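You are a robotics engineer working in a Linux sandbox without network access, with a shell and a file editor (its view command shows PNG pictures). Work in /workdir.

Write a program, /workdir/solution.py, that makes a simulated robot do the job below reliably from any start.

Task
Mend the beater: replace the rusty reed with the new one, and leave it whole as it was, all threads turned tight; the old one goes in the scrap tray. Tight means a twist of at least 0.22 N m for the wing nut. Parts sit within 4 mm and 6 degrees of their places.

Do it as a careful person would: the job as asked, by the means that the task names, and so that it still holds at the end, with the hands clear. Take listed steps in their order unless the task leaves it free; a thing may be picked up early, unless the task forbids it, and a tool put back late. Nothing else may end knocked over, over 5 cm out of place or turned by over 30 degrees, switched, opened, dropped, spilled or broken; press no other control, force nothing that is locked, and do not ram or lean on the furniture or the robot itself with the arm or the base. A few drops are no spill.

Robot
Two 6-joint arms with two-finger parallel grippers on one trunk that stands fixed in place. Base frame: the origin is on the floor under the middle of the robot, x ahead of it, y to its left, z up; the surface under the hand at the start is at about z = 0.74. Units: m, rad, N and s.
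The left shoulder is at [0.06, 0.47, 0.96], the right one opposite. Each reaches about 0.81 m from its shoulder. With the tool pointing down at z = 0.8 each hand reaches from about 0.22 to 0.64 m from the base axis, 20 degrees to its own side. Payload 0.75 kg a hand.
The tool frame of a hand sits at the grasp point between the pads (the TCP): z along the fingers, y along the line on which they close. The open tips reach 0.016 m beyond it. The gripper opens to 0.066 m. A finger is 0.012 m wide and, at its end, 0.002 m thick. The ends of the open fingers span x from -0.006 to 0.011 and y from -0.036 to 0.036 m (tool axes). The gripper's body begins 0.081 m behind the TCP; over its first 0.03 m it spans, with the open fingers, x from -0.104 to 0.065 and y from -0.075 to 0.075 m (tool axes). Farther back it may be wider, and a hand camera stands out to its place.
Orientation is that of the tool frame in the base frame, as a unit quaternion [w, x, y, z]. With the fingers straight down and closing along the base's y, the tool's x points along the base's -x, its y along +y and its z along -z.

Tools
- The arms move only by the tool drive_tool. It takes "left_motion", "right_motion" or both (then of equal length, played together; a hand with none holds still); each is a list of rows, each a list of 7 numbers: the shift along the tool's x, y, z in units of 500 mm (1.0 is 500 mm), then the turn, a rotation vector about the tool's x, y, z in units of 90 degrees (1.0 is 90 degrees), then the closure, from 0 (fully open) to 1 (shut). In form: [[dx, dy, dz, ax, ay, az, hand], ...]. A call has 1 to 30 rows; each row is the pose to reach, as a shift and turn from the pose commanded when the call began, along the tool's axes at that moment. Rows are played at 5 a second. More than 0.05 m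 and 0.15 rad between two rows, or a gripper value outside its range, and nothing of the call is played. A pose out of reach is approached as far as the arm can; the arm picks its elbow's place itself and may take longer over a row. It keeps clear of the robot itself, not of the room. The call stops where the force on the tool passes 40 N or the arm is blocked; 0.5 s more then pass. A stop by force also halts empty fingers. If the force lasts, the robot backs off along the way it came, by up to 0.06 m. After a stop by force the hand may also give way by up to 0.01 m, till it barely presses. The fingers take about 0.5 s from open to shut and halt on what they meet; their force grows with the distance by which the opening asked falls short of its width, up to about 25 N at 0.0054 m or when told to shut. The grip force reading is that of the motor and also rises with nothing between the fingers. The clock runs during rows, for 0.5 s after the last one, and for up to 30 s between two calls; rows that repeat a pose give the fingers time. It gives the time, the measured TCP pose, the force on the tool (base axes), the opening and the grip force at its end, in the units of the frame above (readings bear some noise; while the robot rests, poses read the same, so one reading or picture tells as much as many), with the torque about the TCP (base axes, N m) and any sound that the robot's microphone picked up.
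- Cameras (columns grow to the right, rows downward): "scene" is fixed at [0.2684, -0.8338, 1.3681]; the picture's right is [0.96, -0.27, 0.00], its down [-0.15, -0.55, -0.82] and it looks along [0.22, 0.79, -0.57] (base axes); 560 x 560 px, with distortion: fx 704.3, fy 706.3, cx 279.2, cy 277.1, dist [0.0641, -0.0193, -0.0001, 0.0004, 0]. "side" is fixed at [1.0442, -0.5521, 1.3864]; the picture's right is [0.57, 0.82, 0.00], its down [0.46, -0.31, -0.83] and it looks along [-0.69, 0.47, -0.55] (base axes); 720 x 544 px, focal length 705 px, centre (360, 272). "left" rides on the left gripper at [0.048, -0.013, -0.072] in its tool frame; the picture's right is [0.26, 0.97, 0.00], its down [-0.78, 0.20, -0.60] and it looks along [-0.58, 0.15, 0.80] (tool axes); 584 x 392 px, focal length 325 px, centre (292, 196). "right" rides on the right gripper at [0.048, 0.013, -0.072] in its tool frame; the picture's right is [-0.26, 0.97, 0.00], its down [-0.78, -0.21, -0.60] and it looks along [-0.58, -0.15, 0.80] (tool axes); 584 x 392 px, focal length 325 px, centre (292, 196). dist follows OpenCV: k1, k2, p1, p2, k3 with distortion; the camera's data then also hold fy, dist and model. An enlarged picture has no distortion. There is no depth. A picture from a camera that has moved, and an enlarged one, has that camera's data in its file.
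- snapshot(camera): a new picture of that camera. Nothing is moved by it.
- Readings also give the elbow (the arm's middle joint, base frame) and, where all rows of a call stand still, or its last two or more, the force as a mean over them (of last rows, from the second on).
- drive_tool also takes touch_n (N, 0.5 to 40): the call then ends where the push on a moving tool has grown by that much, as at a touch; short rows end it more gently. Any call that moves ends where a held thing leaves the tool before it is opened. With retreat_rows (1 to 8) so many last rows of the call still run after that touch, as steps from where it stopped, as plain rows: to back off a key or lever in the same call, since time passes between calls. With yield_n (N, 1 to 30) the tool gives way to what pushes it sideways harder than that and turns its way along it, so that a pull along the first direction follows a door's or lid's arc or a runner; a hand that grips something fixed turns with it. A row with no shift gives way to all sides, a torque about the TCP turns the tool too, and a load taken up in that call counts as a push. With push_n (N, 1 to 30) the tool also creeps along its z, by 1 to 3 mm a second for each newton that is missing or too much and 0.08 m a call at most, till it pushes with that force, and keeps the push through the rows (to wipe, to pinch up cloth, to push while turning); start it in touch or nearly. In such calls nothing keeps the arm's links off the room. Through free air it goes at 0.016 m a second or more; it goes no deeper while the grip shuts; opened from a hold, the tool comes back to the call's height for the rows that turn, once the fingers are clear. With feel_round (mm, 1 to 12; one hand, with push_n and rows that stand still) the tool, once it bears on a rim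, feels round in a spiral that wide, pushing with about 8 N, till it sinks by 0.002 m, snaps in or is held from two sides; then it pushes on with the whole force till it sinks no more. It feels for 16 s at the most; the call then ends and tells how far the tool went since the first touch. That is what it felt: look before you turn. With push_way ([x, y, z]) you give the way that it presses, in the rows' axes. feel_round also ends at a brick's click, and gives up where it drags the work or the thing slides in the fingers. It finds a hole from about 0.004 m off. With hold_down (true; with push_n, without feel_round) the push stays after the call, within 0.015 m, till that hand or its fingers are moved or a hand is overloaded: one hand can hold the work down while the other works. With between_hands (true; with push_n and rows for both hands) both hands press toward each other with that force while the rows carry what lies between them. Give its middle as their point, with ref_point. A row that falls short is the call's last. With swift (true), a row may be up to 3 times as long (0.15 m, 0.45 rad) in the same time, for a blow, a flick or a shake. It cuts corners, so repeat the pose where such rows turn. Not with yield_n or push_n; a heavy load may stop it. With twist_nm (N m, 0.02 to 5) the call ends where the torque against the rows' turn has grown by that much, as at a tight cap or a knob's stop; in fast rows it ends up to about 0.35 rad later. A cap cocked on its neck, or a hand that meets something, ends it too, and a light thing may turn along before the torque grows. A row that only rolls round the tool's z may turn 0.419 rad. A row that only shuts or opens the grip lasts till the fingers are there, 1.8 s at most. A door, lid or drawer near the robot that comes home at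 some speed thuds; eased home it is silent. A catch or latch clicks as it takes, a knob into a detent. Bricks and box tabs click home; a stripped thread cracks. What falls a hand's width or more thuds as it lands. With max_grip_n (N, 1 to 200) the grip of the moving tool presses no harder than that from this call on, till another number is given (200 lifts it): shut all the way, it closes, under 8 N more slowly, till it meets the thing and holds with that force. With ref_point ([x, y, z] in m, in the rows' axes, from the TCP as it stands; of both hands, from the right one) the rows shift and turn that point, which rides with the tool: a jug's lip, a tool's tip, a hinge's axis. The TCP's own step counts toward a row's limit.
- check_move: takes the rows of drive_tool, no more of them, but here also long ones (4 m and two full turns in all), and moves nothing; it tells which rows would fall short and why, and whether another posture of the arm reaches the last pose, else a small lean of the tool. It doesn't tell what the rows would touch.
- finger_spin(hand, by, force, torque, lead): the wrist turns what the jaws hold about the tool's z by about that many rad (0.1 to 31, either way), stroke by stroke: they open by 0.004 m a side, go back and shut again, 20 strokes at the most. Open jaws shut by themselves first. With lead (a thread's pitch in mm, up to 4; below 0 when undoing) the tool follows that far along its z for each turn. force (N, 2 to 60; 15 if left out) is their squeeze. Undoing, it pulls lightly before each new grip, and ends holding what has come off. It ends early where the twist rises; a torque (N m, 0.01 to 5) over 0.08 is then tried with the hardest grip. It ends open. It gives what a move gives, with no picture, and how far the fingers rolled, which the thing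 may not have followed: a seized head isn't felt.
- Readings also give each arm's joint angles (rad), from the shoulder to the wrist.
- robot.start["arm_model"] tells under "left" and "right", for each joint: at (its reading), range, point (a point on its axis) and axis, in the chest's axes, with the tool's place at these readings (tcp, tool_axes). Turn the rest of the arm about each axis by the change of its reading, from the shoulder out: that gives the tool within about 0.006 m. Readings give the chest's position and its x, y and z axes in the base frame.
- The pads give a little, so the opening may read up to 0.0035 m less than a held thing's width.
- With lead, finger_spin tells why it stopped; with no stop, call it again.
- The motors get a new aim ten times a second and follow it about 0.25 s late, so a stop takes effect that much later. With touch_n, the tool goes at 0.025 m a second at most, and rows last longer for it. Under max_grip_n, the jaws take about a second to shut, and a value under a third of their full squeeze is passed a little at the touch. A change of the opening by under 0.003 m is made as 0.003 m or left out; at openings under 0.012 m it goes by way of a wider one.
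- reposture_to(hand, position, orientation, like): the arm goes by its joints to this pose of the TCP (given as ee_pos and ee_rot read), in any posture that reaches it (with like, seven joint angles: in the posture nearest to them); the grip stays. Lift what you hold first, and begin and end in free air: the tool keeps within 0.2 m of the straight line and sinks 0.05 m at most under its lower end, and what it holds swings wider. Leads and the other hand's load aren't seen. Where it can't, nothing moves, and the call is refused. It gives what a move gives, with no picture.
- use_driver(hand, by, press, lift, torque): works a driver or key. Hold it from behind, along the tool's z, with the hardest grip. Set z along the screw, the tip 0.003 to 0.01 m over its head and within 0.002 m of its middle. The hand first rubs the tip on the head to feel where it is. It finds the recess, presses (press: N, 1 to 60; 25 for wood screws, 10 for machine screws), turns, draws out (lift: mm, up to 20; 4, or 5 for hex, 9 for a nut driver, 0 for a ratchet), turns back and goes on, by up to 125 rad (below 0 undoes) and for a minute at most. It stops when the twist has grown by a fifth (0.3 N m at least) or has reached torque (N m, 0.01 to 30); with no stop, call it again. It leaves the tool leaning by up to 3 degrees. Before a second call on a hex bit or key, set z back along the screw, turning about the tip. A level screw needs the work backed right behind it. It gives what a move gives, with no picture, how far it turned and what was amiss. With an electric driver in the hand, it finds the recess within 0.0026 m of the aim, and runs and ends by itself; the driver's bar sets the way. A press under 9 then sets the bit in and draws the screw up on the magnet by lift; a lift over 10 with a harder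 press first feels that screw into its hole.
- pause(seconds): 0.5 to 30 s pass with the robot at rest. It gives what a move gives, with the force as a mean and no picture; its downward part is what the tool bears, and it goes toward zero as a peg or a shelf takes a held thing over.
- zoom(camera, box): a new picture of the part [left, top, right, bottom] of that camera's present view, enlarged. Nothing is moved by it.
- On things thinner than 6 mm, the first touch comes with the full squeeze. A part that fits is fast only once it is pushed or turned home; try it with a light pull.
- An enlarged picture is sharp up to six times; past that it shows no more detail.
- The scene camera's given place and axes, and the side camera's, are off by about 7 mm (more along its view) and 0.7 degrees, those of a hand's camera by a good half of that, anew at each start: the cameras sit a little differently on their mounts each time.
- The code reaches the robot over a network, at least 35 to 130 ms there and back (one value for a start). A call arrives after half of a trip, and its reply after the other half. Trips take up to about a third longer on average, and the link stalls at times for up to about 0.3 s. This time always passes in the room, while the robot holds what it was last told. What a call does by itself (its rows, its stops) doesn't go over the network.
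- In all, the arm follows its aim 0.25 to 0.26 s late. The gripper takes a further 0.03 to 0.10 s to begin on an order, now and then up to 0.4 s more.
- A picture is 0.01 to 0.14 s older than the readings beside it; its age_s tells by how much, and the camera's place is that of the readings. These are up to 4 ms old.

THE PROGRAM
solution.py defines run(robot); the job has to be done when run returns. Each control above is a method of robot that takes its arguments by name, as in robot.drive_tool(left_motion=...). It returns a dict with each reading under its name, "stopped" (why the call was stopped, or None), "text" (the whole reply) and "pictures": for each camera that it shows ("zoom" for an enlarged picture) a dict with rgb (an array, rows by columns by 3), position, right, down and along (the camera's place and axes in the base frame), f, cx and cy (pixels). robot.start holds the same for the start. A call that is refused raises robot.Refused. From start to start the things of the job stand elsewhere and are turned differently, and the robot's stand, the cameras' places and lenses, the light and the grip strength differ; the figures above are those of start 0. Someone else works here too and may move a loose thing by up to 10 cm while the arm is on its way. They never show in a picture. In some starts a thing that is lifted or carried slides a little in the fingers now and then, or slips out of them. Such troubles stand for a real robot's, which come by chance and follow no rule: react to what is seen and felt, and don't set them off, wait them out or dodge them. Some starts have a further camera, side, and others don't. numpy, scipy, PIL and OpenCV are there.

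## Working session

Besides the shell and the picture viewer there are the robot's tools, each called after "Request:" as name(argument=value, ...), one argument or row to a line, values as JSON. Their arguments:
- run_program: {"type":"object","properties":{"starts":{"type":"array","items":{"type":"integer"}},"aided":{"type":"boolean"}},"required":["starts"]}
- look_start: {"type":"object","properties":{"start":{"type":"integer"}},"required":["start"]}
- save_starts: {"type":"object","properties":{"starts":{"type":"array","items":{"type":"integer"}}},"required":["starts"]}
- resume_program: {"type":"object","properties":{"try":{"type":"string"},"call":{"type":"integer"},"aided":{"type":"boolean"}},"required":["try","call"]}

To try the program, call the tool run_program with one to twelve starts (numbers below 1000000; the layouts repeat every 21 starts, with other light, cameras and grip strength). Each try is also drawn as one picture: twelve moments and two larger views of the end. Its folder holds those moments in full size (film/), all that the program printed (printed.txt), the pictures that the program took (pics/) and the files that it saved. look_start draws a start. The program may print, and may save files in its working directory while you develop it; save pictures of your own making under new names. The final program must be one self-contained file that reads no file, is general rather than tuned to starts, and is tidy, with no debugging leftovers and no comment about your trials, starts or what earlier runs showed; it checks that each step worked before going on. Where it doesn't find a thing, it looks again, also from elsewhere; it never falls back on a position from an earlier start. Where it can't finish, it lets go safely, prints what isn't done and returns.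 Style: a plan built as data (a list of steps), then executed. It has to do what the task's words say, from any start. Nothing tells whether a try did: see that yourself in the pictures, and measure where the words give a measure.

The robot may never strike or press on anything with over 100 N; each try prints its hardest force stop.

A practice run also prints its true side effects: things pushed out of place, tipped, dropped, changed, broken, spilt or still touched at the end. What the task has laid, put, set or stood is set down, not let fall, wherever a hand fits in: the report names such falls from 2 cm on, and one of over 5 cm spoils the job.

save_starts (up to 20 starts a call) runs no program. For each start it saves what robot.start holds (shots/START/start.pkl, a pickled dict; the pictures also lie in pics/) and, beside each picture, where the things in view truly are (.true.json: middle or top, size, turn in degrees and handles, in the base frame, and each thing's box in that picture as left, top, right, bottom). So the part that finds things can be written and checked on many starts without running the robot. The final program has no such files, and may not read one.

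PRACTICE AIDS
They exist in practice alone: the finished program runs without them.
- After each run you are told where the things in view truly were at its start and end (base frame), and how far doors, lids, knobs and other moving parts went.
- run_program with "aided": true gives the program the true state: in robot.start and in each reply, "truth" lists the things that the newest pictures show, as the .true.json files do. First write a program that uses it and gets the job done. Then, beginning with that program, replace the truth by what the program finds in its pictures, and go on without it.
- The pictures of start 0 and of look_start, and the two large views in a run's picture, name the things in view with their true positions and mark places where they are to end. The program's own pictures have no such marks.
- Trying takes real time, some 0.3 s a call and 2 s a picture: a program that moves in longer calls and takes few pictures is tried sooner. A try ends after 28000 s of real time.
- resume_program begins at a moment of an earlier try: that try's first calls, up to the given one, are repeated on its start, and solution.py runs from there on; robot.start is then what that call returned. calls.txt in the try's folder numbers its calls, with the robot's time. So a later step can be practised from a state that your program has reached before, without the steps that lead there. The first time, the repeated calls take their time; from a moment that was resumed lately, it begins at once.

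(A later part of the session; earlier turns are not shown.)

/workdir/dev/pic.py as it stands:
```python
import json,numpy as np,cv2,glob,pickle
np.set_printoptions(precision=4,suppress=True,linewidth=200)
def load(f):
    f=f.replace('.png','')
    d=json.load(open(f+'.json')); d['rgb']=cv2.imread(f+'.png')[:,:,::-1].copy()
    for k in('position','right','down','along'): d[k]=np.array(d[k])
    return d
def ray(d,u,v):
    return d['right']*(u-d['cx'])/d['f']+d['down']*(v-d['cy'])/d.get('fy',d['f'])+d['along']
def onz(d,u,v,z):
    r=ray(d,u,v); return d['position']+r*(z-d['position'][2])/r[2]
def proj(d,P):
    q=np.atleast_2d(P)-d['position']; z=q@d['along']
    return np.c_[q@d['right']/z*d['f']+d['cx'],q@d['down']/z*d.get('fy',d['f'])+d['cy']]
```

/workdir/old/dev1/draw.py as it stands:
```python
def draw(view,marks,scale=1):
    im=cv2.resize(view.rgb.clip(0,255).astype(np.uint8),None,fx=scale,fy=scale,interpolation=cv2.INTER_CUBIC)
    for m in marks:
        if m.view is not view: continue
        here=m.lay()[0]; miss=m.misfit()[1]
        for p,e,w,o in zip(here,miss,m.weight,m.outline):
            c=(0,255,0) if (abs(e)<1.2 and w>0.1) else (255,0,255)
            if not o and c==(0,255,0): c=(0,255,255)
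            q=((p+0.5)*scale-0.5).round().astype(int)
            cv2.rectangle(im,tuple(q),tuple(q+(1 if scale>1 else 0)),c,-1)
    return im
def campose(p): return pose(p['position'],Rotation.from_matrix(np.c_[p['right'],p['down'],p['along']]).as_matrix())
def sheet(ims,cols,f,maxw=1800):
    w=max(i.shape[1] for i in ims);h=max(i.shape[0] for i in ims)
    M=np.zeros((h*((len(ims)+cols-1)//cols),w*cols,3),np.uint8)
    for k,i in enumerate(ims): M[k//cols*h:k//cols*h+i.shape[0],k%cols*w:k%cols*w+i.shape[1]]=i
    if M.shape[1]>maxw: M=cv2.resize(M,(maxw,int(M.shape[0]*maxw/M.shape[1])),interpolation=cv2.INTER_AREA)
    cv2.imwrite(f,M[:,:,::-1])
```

```bash
cd /workdir; cat src/i_job.py src/z_run.py
```

```text
# ---------------------------------------------------------------- the job

INF = np.inf
PITCH = 0.001
SNUG, ENOUGH, TIGHT = 0.13, 0.3, 0.36       # N m as read, with up to 0.06 of the wrist's own friction
MOVED, NUDGED = doubts(22, yaw=7), doubts(5, yaw=2)
SLID = np.array([6 * MM, 0.7 * MM, 9 * MM, 2 * DEG, 6 * DEG, 2 * DEG])


class Job(Planner):
    """The steps. Each can be begun again after trouble, and goes on from what is then known."""

    def __init__(self, robot):
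        super().__init__(robot)
        self.home, self.astray, self.origins = None, [], {}

    # ---- looking

    def survey(self):
        """Find the beater, and learn from views of it how each arm and camera truly stand."""
        middle = flat(0.46, 0, TABLE_HEIGHT, 0)
        for arm in self.arms:
            arm.synchronise()
        if not self.search(self.lenses[self.scene], self.frame, middle, 0.4):
            self.find(self.frame, middle, 0.4)
        self.keep_out = [(NEIGHBOURS, pose(self.frame.pose[:3, 3]))]
        for arm in sorted(self.arms, key=lambda arm: -abs(arm.pose[1, 3])):
            self.rest(arm)
        for arm in self.arms:
            shown = 0
            for heading, slope, distance in ((-80, 35, 0.36), (-20, 40, 0.36), (-150, 25, 0.32), (90, 12, 0.32)):
                points = corners([self.frame, self.cap])[np.r_[:32, -8:0]]
                if self.go_to_look(arm, points, heading * DEG * arm.sign, slope * DEG, distance):
                    view = self.view(arm.camera)
                    self.see(view, arm.fingers)
                    if self.see_again(view, self.frame, MOVED, need=0.82):
                        self.mat.add(view)
                        shown += 1
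            self.rest(arm)
            if shown < 2:
                raise Trouble(f"the {arm.name} hand's camera does not show the beater")
        view = self.view(self.scene)
        if self.see(view, self.group(self.frame)):
            self.mat.add(view)

    def locate(self, thing, aside):
        """Find a thing that stands beside the beater, and have a hand's camera confirm it."""
        if not thing.found:
            self.find(thing, self.frame.pose @ flat(0, aside, 0, 90 * DEG), 0.3)
        arm = self.left if thing.pose[1, 3] > 0 else self.right
        points, shown = corners(self.group(thing)), 0
        for heading in (-90 * arm.sign, 0):
            if self.go_to_look(arm, points, heading * DEG, 30 * DEG, 0.32):
                view = self.view(arm.camera)
                shown += self.see_again(view, thing, MOVED)
                self.mat.add(view)
        self.rest(arm)
        if not shown:
            self.mark_found(thing, False)
            raise Trouble(f"the {thing.name} is not where it seemed to be")

    def confirm(self, camera, thing, points=None):
        """Look at a thing that stands; it is trouble if it, or what bears it, has gone or been moved."""
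        base = self.base_of(thing)
        was, view = base.pose, self.view(camera, points)
        if not self.see_again(view, base, MOVED):
            self.astray.append(base)
            raise Trouble(f"the {base.name} is not where it was")
        if thing not in self.group(base):
            self.see(view, [thing])
        if norm(gap(was, base.pose) * (1, 1, 1, 0.1, 0.1, 0.1)) > 0.012:
            raise Trouble(f"the {base.name} has been moved")
        return view

    def see_load(self, arm, view):
        """See how the load lies in the hand; the fingers' opening changes where it slides between them."""
        if abs(arm.width - arm.held_width) > 0.0007:
            arm.load.loosen(SLID, FINGER_TIP)
            arm.held_width = arm.width
        return self.see_again(view, arm.load, SLID, FINGER_TIP)

    # ---- taking and leaving

    def reach_for(self, arm, thing, grasp):
        """Bring the open hand round a thing, looking on the way."""
        self.rest(self.other(arm))
        self.travel(arm, arm.hoisted(thing.pose @ grasp, 0.08))
        arm.opening = self.handling(thing).opening
        self.confirm(arm.camera, thing)
        self.check(arm, arm.line(raised(thing.pose @ grasp, 0.024), speed=0.07))
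        self.confirm(arm.camera, thing)
        self.check(arm, arm.line(thing.pose @ grasp, speed=0.03))
        self.confirm(arm.camera, thing)
        arm.settle(thing.pose @ grasp, [FINGER_TIP], 1.3, 1.6, 1.5, 5)

    def shut_on(self, arm, thing):
        """Grip a thing and take it over."""
        width = self.handling(thing).width
        arm.grip(max(width - 0.012, 0), 4)
        if not -0.007 < arm.width - width < 0.002:
            raise Trouble(f"the {arm.name} hand did not get hold of the {thing.name}")
        self.origins[thing] = thing.parent, thing.value
        thing.hang_on(arm)
        thing.loosen(np.r_[0.3 * MM, 1 * MM, 0.3 * MM, 0.7 * DEG, 0.7 * DEG, 0.7 * DEG], FINGER_TIP)
        arm.load, arm.held_width = thing, arm.width

    def lift_out(self, arm, thing, grasp):
        """Take a thing out of its seat or off the mat, and see how it lies in the hand."""
        base = self.base_of(thing)
        self.reach_for(arm, thing, grasp)
        way = self.ways_out(thing, thing.pose)
        self.shut_on(arm, thing)
        self.raise_load(arm, way, base)

    def raise_load(self, arm, way, base):
        self.check(arm, arm.line(*[place @ inv(way[0]) @ arm.pose for place in way[1:]], speed=0.03))
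        view = self.view(arm.camera)
        if base is not arm.load:
            base.loosen(doubts(1, yaw=0.4))
            self.see(view, self.group(base))
        arm.load.loosen(doubts(0.7, 0.7, 1.5, 1.5), FINGER_TIP)
        self.see_load(arm, view)

    def let_go(self, arm, parent):
        """Open the hand; the thing then stands level on the table or in the frame."""
        thing, arm.load = arm.load, None
        arm.grip(self.handling(thing).opening, 3)
        del self.origins[thing]
        thing.hang_on(parent)
        thing.loosen(doubts(1.5, 10, 5, 1.5))
        height = self.seat(thing)[2, 3] if parent is self.frame else 0
        thing.pin(flat(*thing.value[:2, 3], height, yaw_of(thing.value)), doubts(INF, 0, 0, INF))

    def withdraw(self, arm):
        self.check(arm, arm.line(raised(arm.pose, 0.025), arm.hoisted(arm.pose, 0.06), speed=0.06))

    def lay(self, arm, place):
        """Set the load down on the mat."""
        thing = arm.load
        self.travel(arm, raised(place, 0.03) @ inv(thing.value))
        self.see_load(arm, self.view(arm.camera))
        self.check(arm, arm.line(raised(place, 0.006) @ inv(thing.value), speed=0.04))
        self.check(arm, arm.line(raised(place, -0.0015) @ inv(thing.value), speed=0.015, free=False))
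        self.let_go(arm, self.table)
        self.withdraw(arm)
        self.confirm(arm.camera, thing)

    # ---- the beater as a whole

    def slide(self, place):
        """Take the beater by its cap and slide it over the mat to a place; it is too heavy to be lifted."""
        choice = self.slide_choice(place)
        if choice is None:
            raise Trouble("there is no free way for the beater")
        _, arm, grasp, via = choice
        self.reach_for(arm, self.frame, grasp)
        self.home = self.frame.pose if self.home is None else self.home
        self.shut_on(arm, self.frame)
        grasp = inv(self.frame.value)
        for stop in (via, place):
            for _ in range(4):
                if not arm.line(raised(stop @ grasp, 0.003), speed=0.03, free=False):
                    break
        arm.line(raised(arm.pose, gap(arm.pose, place @ grasp)[2]), free=False)
        self.let_go(arm, self.table)
        self.frame.loosen(doubts(3, yaw=1.5))
        self.withdraw(arm)
        self.confirm(arm.camera, self.frame)
        if norm(gap(self.frame.pose, place) * (1, 1, 0, 0, 0, 0.15)) > 0.02:
            raise Trouble("the beater did not get to its place")

    def fetch_beater(self):
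        self.mat.add_under(self.frame)
        place = self.work_place()
        if place is not None:
            self.slide(place)

    def return_beater(self):
        if self.home is not None:
            self.slide(self.home)

    # ---- the nuts

    @staticmethod
    def turning_grasps(nut):
        """The hand keeps the height at which it holds the free nut, wherever that is on its thread."""
        return [raised(grasp, max(THREAD_TOP - 0.001 - nut.value[2, 3], 0)) for grasp, _ in FOR_NUT.grasps]

    def reach_to_turn(self, nut, way):
        """Bring a hand round a nut on its stud so that the wrist can roll this way; gives the arm."""
        choice = self.choose(nut, self.ways_out(nut, raised(nut.pose, 0.004)))
        if choice is None:
            raise Trouble(f"no arm reaches the {nut.name}")
        arm = choice[1]
        self.reach_for(arm, nut, min(self.turning_grasps(nut), key=lambda g: abs(way * arm.solve(nut.pose @ g)[5] + 0.5)))
        return arm

    def stroke(self, arm, nut, angle, pace=0.4, wait=3, **options):
        """Grip the nut and turn it; gives why the robot stopped, if it did."""
        start = arm.joints[5]
        stopped = arm.drive([arm.aim] * wait + arm.rolled(angle, pace), FOR_NUT.width - 0.009, **options)
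        angle = arm.joints[5] - start
        height = max(nut.value[2, 3] - angle / (2 * np.pi) * PITCH, NUT_SEAT - 0.3 * PITCH)
        nut.value = raised(nut.value, height - nut.value[2, 3]) @ turned(-Z * angle)
        return stopped

    def half_turn(self, arm, nut, way, pace=0.4, **options):
        stopped = self.stroke(arm, nut, way * min(np.pi, 2.0 - way * arm.joints[5]), pace, **options)
        if arm.width < FOR_NUT.width - 0.006:
            raise Trouble(f"the fingers slipped off the {nut.name}")
        return stopped

    def wind_back(self, arm, way):
        """Open the hand and roll it back to the nut's other wings."""
        back = np.pi * (way * arm.joints[5] > np.pi - 2.8)
        self.check(arm, arm.drive([arm.aim] * 2 + arm.rolled(-way * back), FOR_NUT.opening))

    def recentre(self, arm, nut):
        """Look at the nut between the open fingers and set the hand on it again."""
        self.frame.loosen(doubts(1, yaw=0.3))
        nut.loosen(doubts(0, 0.1, 0, 4))
        self.confirm(arm.camera, nut)
        grasp = min(self.turning_grasps(nut), key=lambda g: norm(gap(arm.pose, nut.pose @ g)))
        arm.settle(nut.pose @ grasp, [FINGER_TIP], 1.2, 1.5, 2, 4)

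    def unscrew(self, side):
        nut = self.nuts[side]
        if nut.parent is self.frame:
            arm = self.reach_to_turn(nut, -1)
            for count in itertools.count(1):
                self.check(arm, self.half_turn(arm, nut, -1))
                if nut.value[2, 3] > THREAD_TOP + 0.4 * PITCH:
                    break
                self.wind_back(arm, -1)
                if count % 3 == 1:
                    self.recentre(arm, nut)
            way = self.ways_out(nut, nut.pose)
            self.shut_on(arm, nut)
            self.raise_load(arm, way, self.frame)
        if nut.parent in self.arms:
            cap_choice = self.spot(self.cap, list(self.nuts.values()))
            choice = self.spot(nut, reserved=[(FOR_CAP.space, cap_choice[3])] if cap_choice else [])
            if choice is None:
                raise Trouble(f"there is no free place for the {nut.name}")
            self.lay(choice[1], choice[3])

    # ---- the cap and the reeds

    def remove_cap(self):
        choice = self.spot(self.cap)
        if choice is None:
            raise Trouble("there is no free place for the cap")
        _, arm, grasp, place = choice
        if self.cap.parent is self.frame:
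            self.lift_out(arm, self.cap, grasp)
        self.lay(arm, place)

    def scrap_reed(self):
        reed = self.old_reed
        for _ in range(2):
            choice = self.scrap_place()
            if choice is None:
                raise Trouble("no arm can take the rusty reed to the tray")
            _, arm, grasp, place, path = choice
            if reed.parent is not arm:
                self.lift_out(arm, reed, grasp)
        self.travel(arm, raised(place, 0.04) @ inv(reed.value))
        was = self.tray.pose
        self.see_load(arm, self.confirm(arm.camera, self.tray))
        onto = self.tray.pose @ inv(was)
        self.check(arm, arm.line(raised(onto @ place, 0.008) @ inv(reed.value), speed=0.04))
        self.check(arm, arm.line(onto @ place @ inv(reed.value), speed=0.015, free=False))
        path = [onto @ stop @ inv(reed.value) for stop in path]
        arm.drive([arm.aim] * 6, np.linspace(0.018, FULL_OPENING, 6))
        arm.load = None
        reed.hang_on(self.tray)
        reed.found = False
        self.check(arm, arm.line(*path, speed=0.03, free=False))
        self.withdraw(arm)
        self.view(arm.camera)

    # ---- fitting

    def post_watcher(self, arm, points, last):
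        """The cameras that watch the load go to its last pose: its own hand's, and the other's from the side."""
        other, room = self.other(arm), arm.body(arm.solve(last @ inv(arm.load.value)))
        posted = self.go_to_look(other, points, yaw_of(self.frame.pose) - 40 * DEG * other.sign, 60 * DEG, 0.24, room)
        other.loosen(np.r_[np.zeros(6), 3 * SLACK, np.zeros(6)])
        return [arm.camera] + [other.camera] * posted

    def watch(self, arm, cameras, points):
        """See how the load lies to the frame; either may have been nudged."""
        self.frame.loosen(doubts(0.5, yaw=0.2))
        arm.load.loosen(doubts(0.2, 0.3, 0.4, 0.3), FINGER_TIP)
        frame_shown = load_shown = False
        for camera in cameras:
            view = self.view(camera, None if camera is arm.camera else points)
            shown = self.see_again(view, self.frame, NUDGED, need=0.78)
            frame_shown |= shown
            load_shown |= (shown or camera is arm.camera) and self.see_load(arm, view)
        if not frame_shown:
            self.astray.append(self.frame)
        if not (frame_shown and load_shown):
            raise Trouble(f"the {(arm.load if frame_shown else self.frame).name} does not show")

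    def misfit(self, thing, goal, keys):
        """By how much a thing's key points miss their places at a goal on the frame."""
        return at(inv(self.frame.pose) @ thing.pose, keys) - at(goal, keys)

    def align(self, arm, goal, keys, cameras, across, free):
        """Look and correct until the load's key points are within so many mm of a goal on the frame."""
        thing, points = arm.load, self.round_keys(goal, keys)
        for attempt in range(4):
            self.watch(arm, cameras, points)
            miss = self.misfit(thing, goal, keys) / MM
            if np.hypot(*miss.T[:2]).max() < across * (1.3 + 0.15 * attempt) and np.abs(miss[:, 2]).max() < 2:
                if attempt or not free:
                    break
            target = self.frame.pose @ goal @ inv(thing.value)
            if free:
                self.check(arm, arm.approach(target, at(thing.value, keys), across))
            else:
                arm.settle(target, at(thing.value, keys), across, 2.0, 1.5, 4)

    def round_keys(self, place, keys):
        """Points a little above and below the key points of a part at a place on the frame."""
        return at(self.frame.pose @ place, np.concatenate([keys + Z * 0.025, keys - Z * 0.05]))

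    def insert(self, arm, seat, keys, entries):
        """Lower the load into its seat on the frame, aligning it just above each entry (height, mm to spare)."""
        thing = arm.load
        points = np.concatenate([self.round_keys(raised(seat, height), keys) for height, _ in entries])
        cameras = self.post_watcher(arm, points, self.frame.pose @ seat)

        def lower(height, **options):
            return arm.line(self.frame.pose @ raised(seat, height) @ inv(thing.value), **options)

        for entry, across in entries:
            for attempt in range(9):
                aside = pose(turn(Z * 2.4 * attempt) @ X * 0.3 * MM * np.sqrt(max(attempt - 1, 0)))
                self.check(arm, lower(entry + 0.005, speed=0.025))
                self.align(arm, aside @ raised(seat, entry + 0.003), keys, cameras, across, entry == entries[0][0])
                arm.line(raised(arm.pose, -0.003 - min(entry + 0.001, 0.008)), speed=0.012, free=False)
                self.watch(arm, cameras, self.round_keys(raised(seat, entry), keys))
                if self.misfit(thing, seat, keys)[:, 2].max() < entry - 0.003:
                    break
            else:
                raise Trouble(f"the {thing.name} does not go in")
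        lower(-0.001, speed=0.02, free=False)
        return cameras, self.round_keys(seat, keys)

    def fit(self, arm, seat, keys, entries):
        """Put the load into its seat, let go, and see that it sits there."""
        thing, way = arm.load, self.ways_out(arm.load, self.frame.pose @ seat)
        self.travel(arm, way[-1] @ inv(thing.value))
        self.watch(arm, [arm.camera], None)
        way = self.ways_out(thing, self.frame.pose @ seat)
        self.check(arm, arm.line(*[place @ inv(thing.value) for place in way[:0:-1]], speed=0.04))
        cameras, points = self.insert(arm, seat, keys, entries)
        self.let_go(arm, self.frame)
        self.withdraw(arm)
        thing.loosen(doubts(0.5, 3, 1.5, 0.3))
        for camera in cameras:
            self.confirm(camera, thing, None if camera is arm.camera else points)
        if np.abs(self.misfit(thing, seat, keys)).max() > 0.003:
            raise Trouble(f"the {thing.name} does not sit in its place")

    def take_for_frame(self, part):
        """Pick a part up so that it can be put on the frame; gives the arm and the seat."""
        for _ in range(2):
            choice = self.seat_for(part)
            if choice is None:
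                raise Trouble(f"no arm can take the {part.name} to the frame")
            _, arm, grasp, seat = choice
            if part.parent is not arm:
                self.lift_out(arm, part, grasp)
        return arm, seat

    def fit_reed(self):
        self.fit(*self.take_for_frame(self.new_reed), np.array([0.114 * Y, -0.114 * Y]), [(0.081, 0.9), (0.0125, 1.6)])

    def fit_cap(self):
        self.fit(*self.take_for_frame(self.cap), np.array([STUD_SPAN * Y, -STUD_SPAN * Y]), [(0.036, 0.8)])

    def screw_on(self, side):
        nut = self.nuts[side]
        if nut.parent is not self.frame or norm(gap(nut.value, self.seat(nut))[:3]) > 0.0075 or nut.value[2, 3] > 0.144:
            self.fit(*self.take_for_frame(nut), np.zeros((1, 3)), [(STUD_TOP - THREAD_TOP, 0.7)])
            nut.pin(flat(*self.seat(nut)[:3, 3], yaw_of(nut.value)), doubts(0.1, 0.1, 0.2, INF))
        arm = self.reach_to_turn(nut, 1)
        for count in range(1, 20):
            near = nut.value[2, 3] < NUT_SEAT + 1.2 * PITCH
            stopped = self.half_turn(arm, nut, 1, 0.125 if near else 0.4, twist_nm=SNUG if near else 1.5 * SNUG)
            if (stopped or arm.twist > SNUG) and self.tighten(arm, nut):
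                break
            self.wind_back(arm, 1)
            if count % 3 == 1 or stopped:
                self.recentre(arm, nut)
        else:
            raise Trouble(f"the {nut.name} does not get tight")
        self.stroke(arm, nut, -0.04, wait=0)
        arm.grip(FOR_NUT.opening, 3)
        self.withdraw(arm)
        nut.loosen(doubts(0, 2, 0, 8))
        self.confirm(arm.camera, nut)
        if nut.value[2, 3] > NUT_SEAT + 0.0025:
            raise Trouble(f"the {nut.name} is not down on the cap")

    def tighten(self, arm, nut):
        """Turn the nut on in small steps, reading the twist after each; gives whether it got tight."""
        twists = [0.0]
        while min(twists[-2:]) < ENOUGH or twists[-1] < TIGHT:
            if arm.joints[5] > 2.8 or (len(twists) > 4 and max(twists) < SNUG):
                return False
            if self.stroke(arm, nut, 0.06, 0.03, wait=0) or arm.width < FOR_NUT.width - 0.006:
                if max(twists) < ENOUGH:
                    raise Trouble(f"the fingers slipped off the {nut.name}")
                break
            twists.append(arm.twist)
        return True

    # ---- trouble

    def back_off(self, arm):
        """Take a hand up and away from whatever it was at; a load that it has lost is to be looked for."""
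        thing = arm.load
        if thing is self.frame:
            self.let_go(arm, self.table)
            self.astray.append(thing)
        elif thing and arm.width < arm.held_width - 0.004:
            arm.load = None
            thing.hang_on(self.table)
            self.astray.append(thing)
        if not arm.load:
            if arm.opening < arm.width + 0.001:
                arm.grip(min(max(arm.width + 0.025, 0.04), 0.056), 3)
            if arm.pose[2, 3] < TABLE_HEIGHT + 0.2:
                self.withdraw(arm)
            return
        seat = self.frame.pose @ self.seat(thing)
        low = seat if norm(gap(thing.pose, seat)[:2]) < 0.02 else flat(*thing.pose[:2, 3], TABLE_HEIGHT + 0.01, 0)
        rise = self.ways_out(thing, low)[1][2, 3] - thing.pose[2, 3]
        if rise > 0:
            self.check(arm, arm.line(raised(arm.pose, rise), speed=0.03))

    def shows_at(self, thing, parent, value):
        """Whether a part that has gone astray is at this place."""
        before = self.belief.state(), thing.parent
        thing.place(value, doubts(2, 2, 2, 20 if thing.shape is NUT else 2), parent)
        self.mark_found(thing, True)
        arm = min(self.arms, key=lambda arm: norm(arm.shoulder - thing.pose[:3, 3]) + bool(arm.load))
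        points = corners([thing])
        for heading in (-40, -90):
            if self.go_to_look(arm, points, heading * DEG * arm.sign, 50 * DEG, 0.3):
                view = self.view(arm.camera, points)
                if parent is not self.table:
                    self.see_again(view, parent, NUDGED)
                if self.see(view, [thing], need=0.75):
                    return True
        thing.parent = before[1]
        self.belief.restore(before[0])
        self.mark_found(thing, False)
        return False

    def recover(self):
        """Get the hands clear, and find what is not where it was."""
        for arm in self.arms:
            self.back_off(arm)
        while self.astray:
            thing = self.astray[0]
            near = flat(*thing.pose[:2, 3], TABLE_HEIGHT, yaw_of(thing.pose))
            parent, value = self.origins.get(thing, (self.table, None))
            if parent is self.table or not self.shows_at(thing, parent, value):
                self.mark_found(thing, False)
                self.find(thing, near)
            self.astray = [other for other in self.astray if other is not thing]

    def clear_hands(self):
        for arm in self.arms:
            self.rest(arm)


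PLAN = [("find the beater", Job.survey),
        ("find the new reed", lambda job: job.locate(job.block, -0.22)),
        ("find the scrap tray", lambda job: job.locate(job.tray, 0.27)),
        ("bring the beater within reach", Job.fetch_beater),
        ("take off the right nut", lambda job: job.unscrew("right")),
        ("take off the left nut", lambda job: job.unscrew("left")),
        ("take off the cap", Job.remove_cap),
        ("lay the rusty reed in the tray", Job.scrap_reed),
        ("set the new reed in the frame", Job.fit_reed),
        ("put the cap back", Job.fit_cap),
        ("screw the right nut on tight", lambda job: job.screw_on("right")),
        ("screw the left nut on tight", lambda job: job.screw_on("left")),
        ("put the beater back in its place", Job.return_beater),
        ("take the hands clear", Job.clear_hands)]
TRIES = 5


def carry_out(robot, job, words, step):
    """Try a step until it has worked; gives whether it did."""
    for attempt in range(TRIES):
        try:
            if attempt:
                job.recover()
            step(job)
            return True
        except (Trouble, robot.Refused) as trouble:
            print(f"Trying to {words}: {trouble}.")
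    return False


def run(robot):
    job = Job(robot)
    for number, (words, step) in enumerate(PLAN):
        if not carry_out(robot, job, words, step):
            print("Not done: " + "; ".join(words for words, _ in PLAN[number:]) + ".")
            return
    print("The beater is mended.")
```

```bash
cd /workdir; cat dev/go.py dev/harness.py dev/draw.py dev/seen.py dev/t5.py dev/a4.py dev/lg.py dev/rel.py dev/slips.py; ls runs
```

```text
def note(*a): open('trace.txt','a').write(' '.join(map(str,a))+'\n')
def _wrap(cls,name,after):
    f=getattr(cls,name)
    def g(s,*a,**k):
        r=f(s,*a,**k); note(s.link.robot.n,name,after(s,r,*a,**k)); return r
    setattr(cls,name,g)
_wrap(Job,'align',lambda s,r,arm,goal,keys,*a:s.misfit(arm.load,goal,keys).ravel()/MM)
_wrap(Job,'stroke',lambda s,r,arm,nut,*a,**k:f'z{nut.value[2,3]/MM:.2f} j{arm.joints[5]:.2f} T{arm.twist:.2f} w{arm.width} {"STOP" if r else ""}')
_wrap(Job,'shut_on',lambda s,r,arm,thing:f'{arm.name} {thing.name} w{arm.width}')
_wrap(Job,'see_load',lambda s,r,arm,view:f'{r} w{arm.width} {mm(arm.load.value)}')
_rec=Job.recover
def _recover(s):
    open(f'stateR_{s.link.robot.n}.pkl','wb').write(dumps(s)); _rec(s)
Job.recover=_recover
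_init=Trouble.__init__
def _tinit(s,*a):
    _init(s,*a); note(_R[0].n,'TROUBLE',a,'>'.join(f.name for f in traceback.extract_stack()[-6:-1]))
Trouble.__init__=_tinit
_R=[None]
def run(robot):
    R=_R[0]=Rec(robot,N0); first=0
    if STATE:
        job=restored(R); first=job.step
    else: job=Job(R)
    try:
        if STATE and getattr(job,'busy',False): job.recover()
        for i,(words,step) in enumerate(PLAN):
            if i<first or i>=LAST: continue
            job.step=i; job.busy=False; open(f'state{i}_{R.n}.pkl','wb').write(dumps(job)); job.busy=True
            note(f'[{i}] {words} call {R.n} t {job.link.reply["clock"]:.0f}')
            if not carry_out(R,job,words,step): print('FAILED',i); break
        else: print('DONE')
        job.step=i+1; job.busy=False; open(f'stateE_{R.n}.pkl','wb').write(dumps(job)); note('end',R.n,job.link.reply['clock'])
    except Exception: print(brief()); note(traceback.format_exc()); open(f'stateX_{R.n}.pkl','wb').write(dumps(job))
    finally: R.save()


# ---- development only
import pickle, io, time, base64, zlib, traceback, os
np.set_printoptions(precision=2, suppress=True, linewidth=200)
class _P(pickle.Pickler):
    def persistent_id(s, o):
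        if isinstance(o, type) and globals().get(o.__name__) is o and o.__name__ in ('Part','Belief','Thing','Arm','Link','Bench','Job','View','Marks','Sighting','Mat','Trouble','Handling','Mover','Planner','Solids'): return o.__name__
        if isinstance(o, Rec): return '@robot'
        if isinstance(o, list):
            for n in ('FRAME','CAP','NUT','BLOCK','TRAY','PALM','FURNITURE','NEIGHBOURS'):
                if o is globals()[n]: return n
        if isinstance(o, np.ndarray) and o.ndim == 3 and o.size > 100000: return '@image'
def dumps(o):
    f = io.BytesIO(); _P(f).dump(o); return zlib.compress(f.getvalue())
def loads(b, robot=None):
    class U(pickle.Unpickler):
        def persistent_load(s, i): return robot if i == '@robot' else None if i == '@image' else globals()[i]
    return U(io.BytesIO(zlib.decompress(b))).load()
class Rec:
    def __init__(s, robot, n=0): s.robot, s.start, s.Refused, s.log, s.n, s.truth = robot, robot.start, robot.Refused, [], n, robot.start.get('truth', [])
    def __getattr__(s, name):
        def f(**k):
            t0 = time.time(); r = getattr(s.robot, name)(**k); s.n += 1; r['real'] = time.time() - t0
            s.truth = r.get('truth', s.truth)
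            s.log.append((s.n, name, k, {a: b for a, b in r.items() if a != 'pictures'}))
            if s.n % 20 == 0: s.save()
            if r.get('stopped') or r.get('heard'): open('trace.txt', 'a').write(f"{s.n} STOP {name} {(r['stopped'] or '')[:90]} {r.get('heard') or ''}\n")
            return r
        return f
    def save(s): pickle.dump(s.log, open('log.pkl', 'wb'))
    def true(s, name): return [(np.array(t['centre']) * 1e3, t['yaw'], t['tilt']) for t in s.truth if t['name'] == name]
def mm(p): return np.r_[p[:3, 3] * 1e3, np.degrees(turn_of(p))]
def err(a, b): return gap(a, b) * [1e3, 1e3, 1e3, 57.3, 57.3, 57.3]
_see, _view, _k = Bench.see, Bench.view, [0]
def _dev_view(s, camera, points=None):
    v = _view(s, camera, points); v.n = s.link.robot.n
    cv2.imwrite(f'v{v.n:04d}.png', v.rgb[:, :, ::-1].astype(np.uint8)); pickle.dump((camera.name, v.focal, v.centre), open(f'v{v.n:04d}.pkl', 'wb')); return v
_sight = sight
_last = [None]
def sight(view, things):
    _last[0] = _sight(view, things); return _last[0]
def _dev_see(s, view, things, *a, **k):
    _k[0] += 1; tag = f'see{getattr(view, "n", 0):04d}_{_k[0]:03d}'; t0 = time.process_time()
    open(tag + '.pkl', 'wb').write(dumps((s, view.camera, things)))
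    rel = inv(view.camera.pose) @ things[0].pose; before = things[0].pose; sp = things[0].spread_from(view.camera)
    _last[0] = None; ok = _see(s, view, things, *a, **k); g = _last[0]
    if g is None: open('sees.txt', 'a').write(f'{tag} {view.camera.name[:5]} {things[0].name} too few\n'); return ok
    st = s.belief.state(); s.belief.restore(g.state)
    d = err(view.camera.pose @ rel, things[0].pose)
    cv2.imwrite(tag + '.jpg', draw(view, g.marks)[:, :, ::-1], [1, 92]); s.belief.restore(st)
    open('sees.txt', 'a').write(f'{tag} {view.camera.name[:5]} {"+".join(t.name for t in things)} ok={ok} n={g.count} share={g.share:.2f} surprise={g.surprise:.1f} moved={d} prior={sp * [1e3, 1e3, 1e3, 57.3, 57.3, 57.3]} {time.process_time() - t0:.1f}s\n')
    return ok
Bench.see, Bench.view = _dev_see, _dev_view
def restored(R):
    b = loads(base64.b64decode(STATE), R); b.link.reply = R.start
    for a in b.arms: a.read(R.start)
    return b
def show(b,arm,tag,target=None,names=('wing nut','loom beater')):
    r=b.link.reply; R=b.link.robot
    print(tag,R.n,'t',r['clock'],'' if target is None else err(target,arm.pose),'w',arm.width,'F',r[arm.name+'_force'],'Tz',r[arm.name+'_torque'][2],*[f'{p.astype(int).tolist()}{y:.0f}/{t}' for n in names for p,y,t in R.true(n)])
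def brief():
    import sys
    t, e, tb = sys.exc_info(); return ' > '.join(f'{f.name}:{f.lineno}' for f in traceback.extract_tb(tb)[1:]) + f' {t.__name__}: {e}'
def tr(R,*names):
    return ' '.join(f'{n.split()[-1]}{p.round().astype(int).tolist()}{y:.0f}/{t}' for n in names for p,y,t in R.true(n))
def draw(view,marks,scale=1,im=None):
    if im is None: im=cv2.resize(view.rgb.clip(0,255).astype(np.uint8),None,fx=scale,fy=scale,interpolation=cv2.INTER_CUBIC)
    for m in marks:
        here=m.lay()[0]; miss=m.misfit()[0]
        for p,e,w,o,pm in zip(here,miss,m.worth,m.outline,m.per_mm):
            c=(0,255,0) if (abs(e)<max(1.2,.5*pm) and w>0.15) else (255,0,255)
            if not o: c=(0,255,255) if c==(0,255,0) else (120,0,255)
            q=((p+0.5)*scale-0.5).round().astype(int)
            cv2.rectangle(im,tuple(int(a) for a in q),tuple(int(a) for a in q+(1 if scale>1 else 0)),c,-1)
    return im
def campose(p): return pose(p['position'],Rotation.from_matrix(np.c_[p['right'],p['down'],p['along']]).as_matrix())
def sheet(ims,cols,f,maxw=1800):
    w=max(i.shape[1] for i in ims);h=max(i.shape[0] for i in ims)
    M=np.zeros((h*((len(ims)+cols-1)//cols),w*cols,3),np.uint8)
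    for k,i in enumerate(ims): M[k//cols*h:k//cols*h+i.shape[0],k%cols*w:k%cols*w+i.shape[1]]=i
    if M.shape[1]>maxw: M=cv2.resize(M,(maxw,int(M.shape[0]*maxw/M.shape[1])),interpolation=cv2.INTER_AREA)
    cv2.imwrite(f,M[:,:,::-1])
exec(open('/workdir/dev/env.py').read())
import os
def seen(tag):
    "bench, view and things of a recorded look: '020_start9/see0243_102'"
    f=glob.glob(f'/workdir/runs/{tag}*.pkl')[0]; b,cam,things=loads(open(f,'rb').read()); d,n=os.path.dirname(f),os.path.basename(f)[3:7]
    v=View.__new__(View); v.camera=cam; _,v.focal,v.centre=pickle.load(open(f'{d}/v{n}.pkl','rb'))
    v.rgb=cv2.imread(f'{d}/v{n}.png')[:,:,::-1].astype(np.float32); v.size=np.array(v.rgb.shape[1::-1]); v.blurred={}
    return b,v,things
def shown(b,v,g,scale=1):
    st=b.belief.state(); b.belief.restore(g.state); im=draw(v,g.marks,scale); b.belief.restore(st); return im
def moved(b,v,g,t):
    st=b.belief.state(); rel=inv(v.camera.pose)@t.pose; b.belief.restore(g.state); d=err(v.camera.pose@rel,t.pose); b.belief.restore(st); return d
# whole plan on an ideal kinematic robot, vision replaced
exec(open('/workdir/dev/mock.py').read())
class Fake(Job):
    def view(s,c,points=None): s.pics+=1; return s.lenses[c]
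    def see(s,*a,**k): return True
    def see_again(s,*a,**k): return True
    def search(s,*a,**k): return True
    def seat_for(s,*a,**k):
        c=Job.seat_for(s,*a,**k)
        if not k and len(a)==1: s.costs.append(c and round(c[0],1))
        return c
    costs=[]
_ch=Planner.choose
def fake(i):
    b=setup(i,Fake); b.pics=0; b.rows=0; b.calls=0; b.mat.add=lambda v:None
    def call(tool,**k): return {'stopped':None}
    b.link.call=call
    for a in b.arms:
        def drive(aims,openings=None,a=a,**o):
            op=np.broadcast_to(a.opening if openings is None else openings,len(aims)); b.rows+=len(aims); b.calls+=1
            a.aim=aims[-1]; a.opening=float(op[-1]); a.joints=a.aim+DROOP-DRAG*a.way; a.cached=None
            a.width=0.007 if a.opening<.01 else .033 if abs(a.opening-.022)<1e-4 else .039 if abs(a.opening-.031)<1e-4 or abs(a.opening-.028)<1e-4 else a.opening
            near=min(b.nuts.values(),key=lambda n:norm(n.pose[:3,3]-a.pose[:3,3])); a.twist=.4*(near.value[2,3]<NUT_SEAT and a.width==.039)
            for s,t in zip((-1,1),a.fingers): t.value=pose(Y*s*a.width/2)
        a.drive=drive
    return b
for i in [int(a) for a in sys.argv[1:]] or range(21):
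    b=fake(i); b.costs=[]; out=[]; t0=time.time()
    try:
        for w,step in PLAN: step(b); out.append(round(b.rows*.2+b.calls*.6))
    except Trouble as e: out+=[w,str(e)]
    print(i,out[-2:],[str(c) for c in b.costs[::2]],'pics',b.pics,'nuts',[(n.pose[:2,3]*1e3).round().tolist() for n in b.nuts.values()],f'{time.time()-t0:.0f}s',flush=True)
exec(open('/workdir/dev/env.py').read())
import glob
def getview(d,n,last=True):
    f=sorted(glob.glob(f'{d}/see{n:04d}_*.pkl'))[-1]; b,cam,th=loads(open(f,'rb').read())
    _,focal,centre=pickle.load(open(f'{d}/v{n:04d}.pkl','rb'))
    v=View(dict(f=focal[0],fy=focal[1],cx=centre[0]+.5,cy=centre[1]+.5,rgb=cv2.imread(f'{d}/v{n:04d}.png')[:,:,::-1]),cam); return b,v
def rect(v,p,xs,ys,z,s=10):
    gx,gy=np.meshgrid(np.arange(xs[0]*s,xs[1]*s)/s,np.arange(ys[0]*s,ys[1]*s)/s)
    im=v.read(v.pixels(at(p,np.dstack([gx,gy,gx*0+z])*MM))).clip(0,255).astype(np.uint8).copy()
    for x in range(xs[0],xs[1],1): cv2.line(im,((x-xs[0])*s,0),((x-xs[0])*s,20 if x%5==0 else 8),(255,0,0) if x==0 else (255,255,255),1)
    return im
if __name__=='__main__':
    d='/workdir/runs/014_start6'
    b,v=getview(d,228); ims=[rect(v,b.frame.pose,(-25,25),(70,120),42.5)]
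    b,v=getview(d,325); ims+=[rect(v,b.cap.pose,(-25,25),(s*129-25,s*129+25),24) for s in(1,-1)]
    sheet(ims,3,'/tmp/m.png')
    ims=[cv2.imread(f'{d}/v{n:04d}.png')[:,:,::-1] for n in (339,340,409,410,447,448)]
    sheet(ims,2,'/tmp/m2.png')
import pickle,sys,numpy as np
np.set_printoptions(precision=1,suppress=True,linewidth=220)
L=pickle.load(open(sys.argv[1]+'/log.pkl','rb')); a=int(sys.argv[2]); z=int(sys.argv[3]) if len(sys.argv)>3 else 9999; names=sys.argv[4:]
for n,name,k,r in L:
    if not a<=n<=z: continue
    if name in('snapshot','zoom'): print(n,name,k['camera']); continue
    s='left' if 'left_motion' in k or k.get('hand')=='left' else 'right'; rows=k.get(s+'_motion',[[0]*7])
    tr=[f"{np.array(t['centre'])*1e3}{t['yaw']:.0f}/{t['tilt']}" for t in r.get('truth',[]) if t['name'] in names]
    print(n,s[0],f"t{r['clock']:.0f}",len(rows),np.array(rows[-1])*[500,500,500,90,90,90,1],'p',np.array(r[s+'_ee_pos'])*1e3,'F',np.array(r[s+'_force']),'T',r[s+'_torque'],'w',r[s+'_width'],r[s+'_gripper_force'],*tr,'STOP' if r['stopped'] else '', r.get('sound','') or '')
# load's true offset from the beater along a log
import pickle,sys,numpy as np
np.set_printoptions(precision=1,suppress=True,linewidth=220)
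L=pickle.load(open(sys.argv[1]+'/log.pkl','rb')); a,z=int(sys.argv[2]),int(sys.argv[3]); name=sys.argv[4]; B=None; out=[]
for n,tool,k,r in L:
    for t in r.get('truth',[]):
        if t['name']=='loom beater': B=t
    if not a<=n<=z: continue
    if tool!='drive_tool': out.append('|'); continue
    s='left' if 'left_motion' in k else 'right'
    c=[t for t in r['truth'] if t['name']==name]
    if not c or B is None: out.append(f'{n}?'); continue
    t=min(c,key=lambda t:np.linalg.norm(np.array(t['centre'])-r[s+'_ee_pos'])); d=(np.array(t['centre'])-B['centre'])*1e3
    y=np.radians(B['yaw']+90); d[:2]=np.array([[np.cos(y),np.sin(y)],[-np.sin(y),np.cos(y)]])@d[:2]
    out.append(f"{n}{s[0]}{len(k[s+'_motion'])}({d[0]:.0f},{d[1]:.0f},{d[2]+73:.0f};{(t['yaw']-B['yaw']+90)%180-90:.0f}/{t['tilt']})"+('STOP' if r['stopped'] else '')+(r.get('heard') or ''))
print(' '.join(out))
# in-hand jumps and things that moved by themselves
import pickle,sys,numpy as np
from scipy.spatial.transform import Rotation as Ro
np.set_printoptions(precision=0,suppress=True,linewidth=220)
N=('wing nut','new reed','rusty reed','reed cap')
for d in sys.argv[1:]:
    L=pickle.load(open(d+'/log.pkl','rb')); out=[]; last={}; g=0
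    for n,name,k,r in L:
        if name!='drive_tool': continue
        s='left' if 'left_motion' in k else 'right'; rows=np.array(k[s+'_motion']); g=max(g,r[s+'_gripper_force'])
        held=r[s+'_gripper_force']>5 and 'twist_nm' not in k
        p=np.array(r[s+'_ee_pos']); w,x,y,z=r[s+'_ee_rot']; R=Ro.from_quat([x,y,z,w]).as_matrix()
        c=[t for t in r.get('truth',[]) if t['name'] in N and (s not in last or t['name']==last[s][0])]
        if not c or not(held or (r['stopped'] and s in last)) or abs(rows[-1,6]-.5303)<.001: last.pop(s,None); continue
        t=min(c,key=lambda t:np.linalg.norm(np.array(t['centre'])-p)); o=R.T@(np.array(t['centre'])-p)*1e3
        if s in last and (abs(o[2]-last[s][1][2])>3.5 or abs(r[s+'_width']-last[s][2])>.0009 or abs(o[0]-last[s][1][0])>6):
            out.append(f"{n}{s[0]} {t['name'][-6:]} z{last[s][3]*1e3:.0f}-{p[2]*1e3:.0f} d{o-last[s][1]} w{last[s][2]*1e3:.0f}>{r[s+'_width']*1e3:.0f} tilt{t['tilt']}")
        last[s]=(t['name'],o,r[s+'_width'],p[2])
    print(d[5:],f'grip{g:.0f}','; '.join(out[:7]))
003_start0
004_start18
005_start18
005_start6
006_start18
007_start18
008_start1
008_start10
008_start19
008_start6
009_start1
009_start10
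009_start19
009_start6
010_start1
010_start19
010_start6
011_start6
012_start6
013_start6
014_start6
015_start19
015_start6
016_start6
017_start6
018_start6
019_start6
020_start0
020_start14
020_start18
020_start2
020_start3
020_start4
020_start7
020_start9
```

View /workdir/start0/pics/000_scene.png

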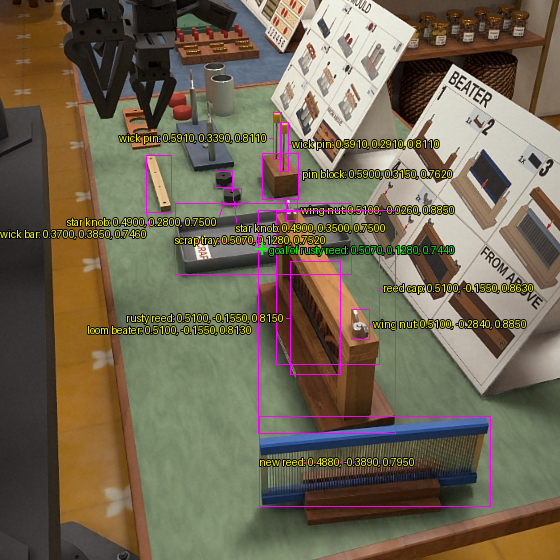

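```bash
cd /workdir; ls runs/020_start0 | grep -v '^see\|^v0' | head -40; cat runs/020_start0/trace.txt | cut -c1-150 | grep -v stroke; cat dev/env.py dev/mock.py
```

```text
calls.txt
film
film.png
log.pkl
pics
printed.txt
solution.py
state0_0.pkl
state10_288.pkl
state11_370.pkl
state12_455.pkl
state13_473.pkl
state1_22.pkl
state2_28.pkl
state3_34.pkl
state4_52.pkl
state5_120.pkl
state6_171.pkl
state7_190.pkl
state8_213.pkl
state9_254.pkl
stateE_474.pkl
trace.txt
[0] find the beater call 0 t 0
[1] find the new reed call 22 t 60
[2] find the scrap tray call 28 t 75
[3] bring the beater within reach call 34 t 90
46 shut_on right beater w0.0338
[4] take off the right nut call 52 t 124
111 shut_on right right nut w0.039
113 see_load True w0.039 [  -1.06   -0.56   21.04 -179.7     1.19    0.1 ]
115 see_load True w0.039 [  -1.14   -0.58   21.2  -179.62    1.12    0.31]
[5] take off the left nut call 120 t 276
161 shut_on left left nut w0.0372
163 see_load True w0.0372 [  0.97   0.3   15.91   0.68 179.88   1.06]
166 see_load True w0.0372 [  0.98   0.28  15.83   0.96 179.7    0.74]
[6] take off the cap call 171 t 406
181 shut_on right cap w0.0338
183 see_load True w0.0338 [   5.28   -0.35   19.93  120.52 -121.35  -12.84]
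185 see_load True w0.0338 [   5.16   -0.33   19.86  120.49 -121.28  -12.84]
[7] lay the rusty reed in the tray call 190 t 447
203 shut_on left rusty reed w0.0073
205 see_load True w0.0073 [   8.33    0.58   73.42 -113.8  -114.56   24.45]
207 see_load True w0.0073 [   8.35    0.58   73.4  -113.8  -114.52   24.5 ]
[8] set the new reed in the frame call 213 t 507
221 shut_on right new reed w0.0065
223 see_load True w0.0065 [  2.48   0.43  67.63 126.77 127.14  -0.24]
225 see_load True w0.0065 [  2.54   0.42  67.48 126.95 127.1   -0.21]
229 see_load True w0.0065 [  2.59   0.43  67.34 126.92 127.18  -0.27]
230 see_load True w0.0065 [  1.97   0.41  68.03 126.78 126.64   0.24]
233 see_load True w0.0065 [  2.06   0.33  67.93 126.84 126.7    0.19]
234 align [-0.81  0.17  0.08 -0.7   0.17 -0.3 ]
236 see_load True w0.0065 [  2.17   0.41  67.8  126.78 126.79   0.03]
237 see_load True w0.0065 [  1.71   0.35  68.19 126.51 126.73   0.21]
239 see_load True w0.0065 [  1.74   0.35  68.08 126.51 126.74   0.13]
240 see_load True w0.0065 [  1.57   0.34  68.15 126.44 126.65   0.27]
245 see_load True w0.0065 [  1.57   0.37  68.12 126.43 126.68   0.2 ]
246 see_load True w0.0065 [  3.64   0.43  65.68 126.3  126.86  -0.03]
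246 align [-1.14 -0.28  1.71 -1.35 -0.28  0.97]
248 see_load True w0.0065 [  3.12   0.24  67.95 125.88 127.05   1.07]
249 see_load True w0.0065 [  2.71   0.42  68.2  125.62 126.3    1.79]
[9] put the cap back call 254 t 626
268 shut_on right cap w0.0338
270 see_load True w0.0338 [   4.73   -0.28   17.95  119.98 -121.05  -13.87]
272 see_load True w0.0338 [   4.68   -0.26   17.88  119.99 -121.04  -13.97]
276 see_load True w0.0338 [   4.64   -0.26   17.84  120.02 -121.07  -14.07]
277 see_load True w0.0338 [   5.08   -0.46   18.43  120.21 -121.41  -13.86]
279 see_load True w0.0338 [   5.1    -0.45   18.3   120.21 -121.38  -14.  ]
280 see_load True w0.0338 [   5.13   -0.44   18.06  120.07 -121.28  -13.88]
280 align [-0.41  0.12  0.63 -0.27  0.12  0.86]
282 see_load True w0.0338 [   5.16   -0.41   17.96  120.1  -121.27  -14.01]
283 see_load True w0.0338 [   5.26   -0.39   18.07  120.08 -121.25  -13.77]
[10] screw the right nut on tight call 288 t 710
296 shut_on right right nut w0.0372
298 see_load True w0.0372 [   0.41   -0.68   17.31    0.21 -179.94   -1.45]
300 see_load True w0.0372 [  0.41  -0.71  17.19  -0.34 179.76   1.87]
304 see_load True w0.0372 [  0.44  -0.7   17.08  -0.41 179.6    1.94]
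305 see_load True w0.0372 [  1.05  -0.77  17.54  -0.78 179.32   2.75]
309 see_load True w0.0372 [  0.42  -0.8   17.07  -0.9  179.45   2.96]
310 see_load True w0.0372 [  0.84  -0.82  17.38  -1.02 178.45   3.32]
310 align [-0.29  0.72  0.06]
312 see_load True w0.0369 [  0.36  -0.85  16.78  -0.87 178.77   3.1 ]
313 see_load True w0.0369 [  0.28  -1.36  17.48  -1.47 177.46   4.52]
360 STOP drive_tool stopped in row 25 (right hand): the torque grew by the amount asked; the commanded pose is 
[11] screw the left nut on tight call 370 t 945
378 shut_on left left nut w0.0369
380 see_load True w0.0369 [ -0.17  -0.49  16.15   1.56 179.39   3.33]
382 see_load True w0.0369 [ -0.11  -0.55  15.99   1.31 179.31   3.74]
386 see_load True w0.0369 [ -0.05  -0.6   15.95   1.29 179.31   3.86]
387 see_load True w0.0369 [ -0.04  -0.6   15.94   1.21 179.34   4.04]
390 see_load True w0.0369 [ -0.03  -0.58  15.88   1.12 179.28   4.09]
391 see_load True w0.0369 [ -0.14  -0.55  16.11   1.17 179.41   4.14]
391 align [-0.15 -0.48  0.45]
393 see_load True w0.0369 [ -0.27  -0.51  15.81   0.92 179.04   3.87]
394 see_load True w0.0369 [ -0.18  -0.51  14.98   0.94 178.56   4.12]
445 STOP drive_tool stopped in row 10 (left hand): the torque grew by the amount asked; the commanded pose is  
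[12] put the beater back in its place call 455 t 1170
467 shut_on right beater w0.0338
[13] take the hands clear call 473 t 1208
end 474 1213.9
import glob,sys
sys.path.insert(0,'/workdir/dev')
from pic import load
import pickle,json,time
for f in sorted(glob.glob('/workdir/src/*.py')): exec(compile(open(f).read(),f,'exec'))
exec(open('/workdir/dev/draw.py').read())
np.set_printoptions(precision=2,suppress=True,linewidth=200)
def harness():
    exec(open('/workdir/dev/harness.py').read().split('_see, _view, _k')[0],globals())
harness()
# kinematic stand-in for the robot, for checking the planning offline
exec(open('/workdir/dev/env.py').read())
T=pickle.load(open('/workdir/dev/layouts.pkl','rb'))
class R: pass
def setup(i,cls):
    r=R(); r.start=pickle.load(open(f'/workdir/shots/{i}/start.pkl','rb')); b=cls(r)
    tr=lambda n:[t for t in T[i] if t['name']==n][0]
    for th,n,o in((b.frame,'loom beater',90),(b.block,'new reed',90),(b.tray,'scrap tray',0)):
        t=tr(n); th.place(flat(*t['centre'][:2],0,np.radians(t['yaw']+o)),doubts(1,0,0,1)); b.mark_found(th,True)
    x,y=b.frame.pose[:2,3]; c=b.mat.cells
    b.mat.bare[:]=(c[...,0]>max(x-.256+.015,.18))&(c[...,1]>y-.3+.015)&(c[...,0]<x+.11)&(c[...,1]<y+.41)
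    b.keep_out=[(NEIGHBOURS,pose(b.frame.pose[:3,3]))]
    return b
def desc(c):
    if c is None: return 'NONE'
    g=c[2]; return f'{c[0]:.2f} {c[1].name[0]} lean{np.degrees(np.arcsin(-g[2,0]*-1)):.0f} off{at(g,FINGER_TIP)[1]*1e3:.0f}'
```

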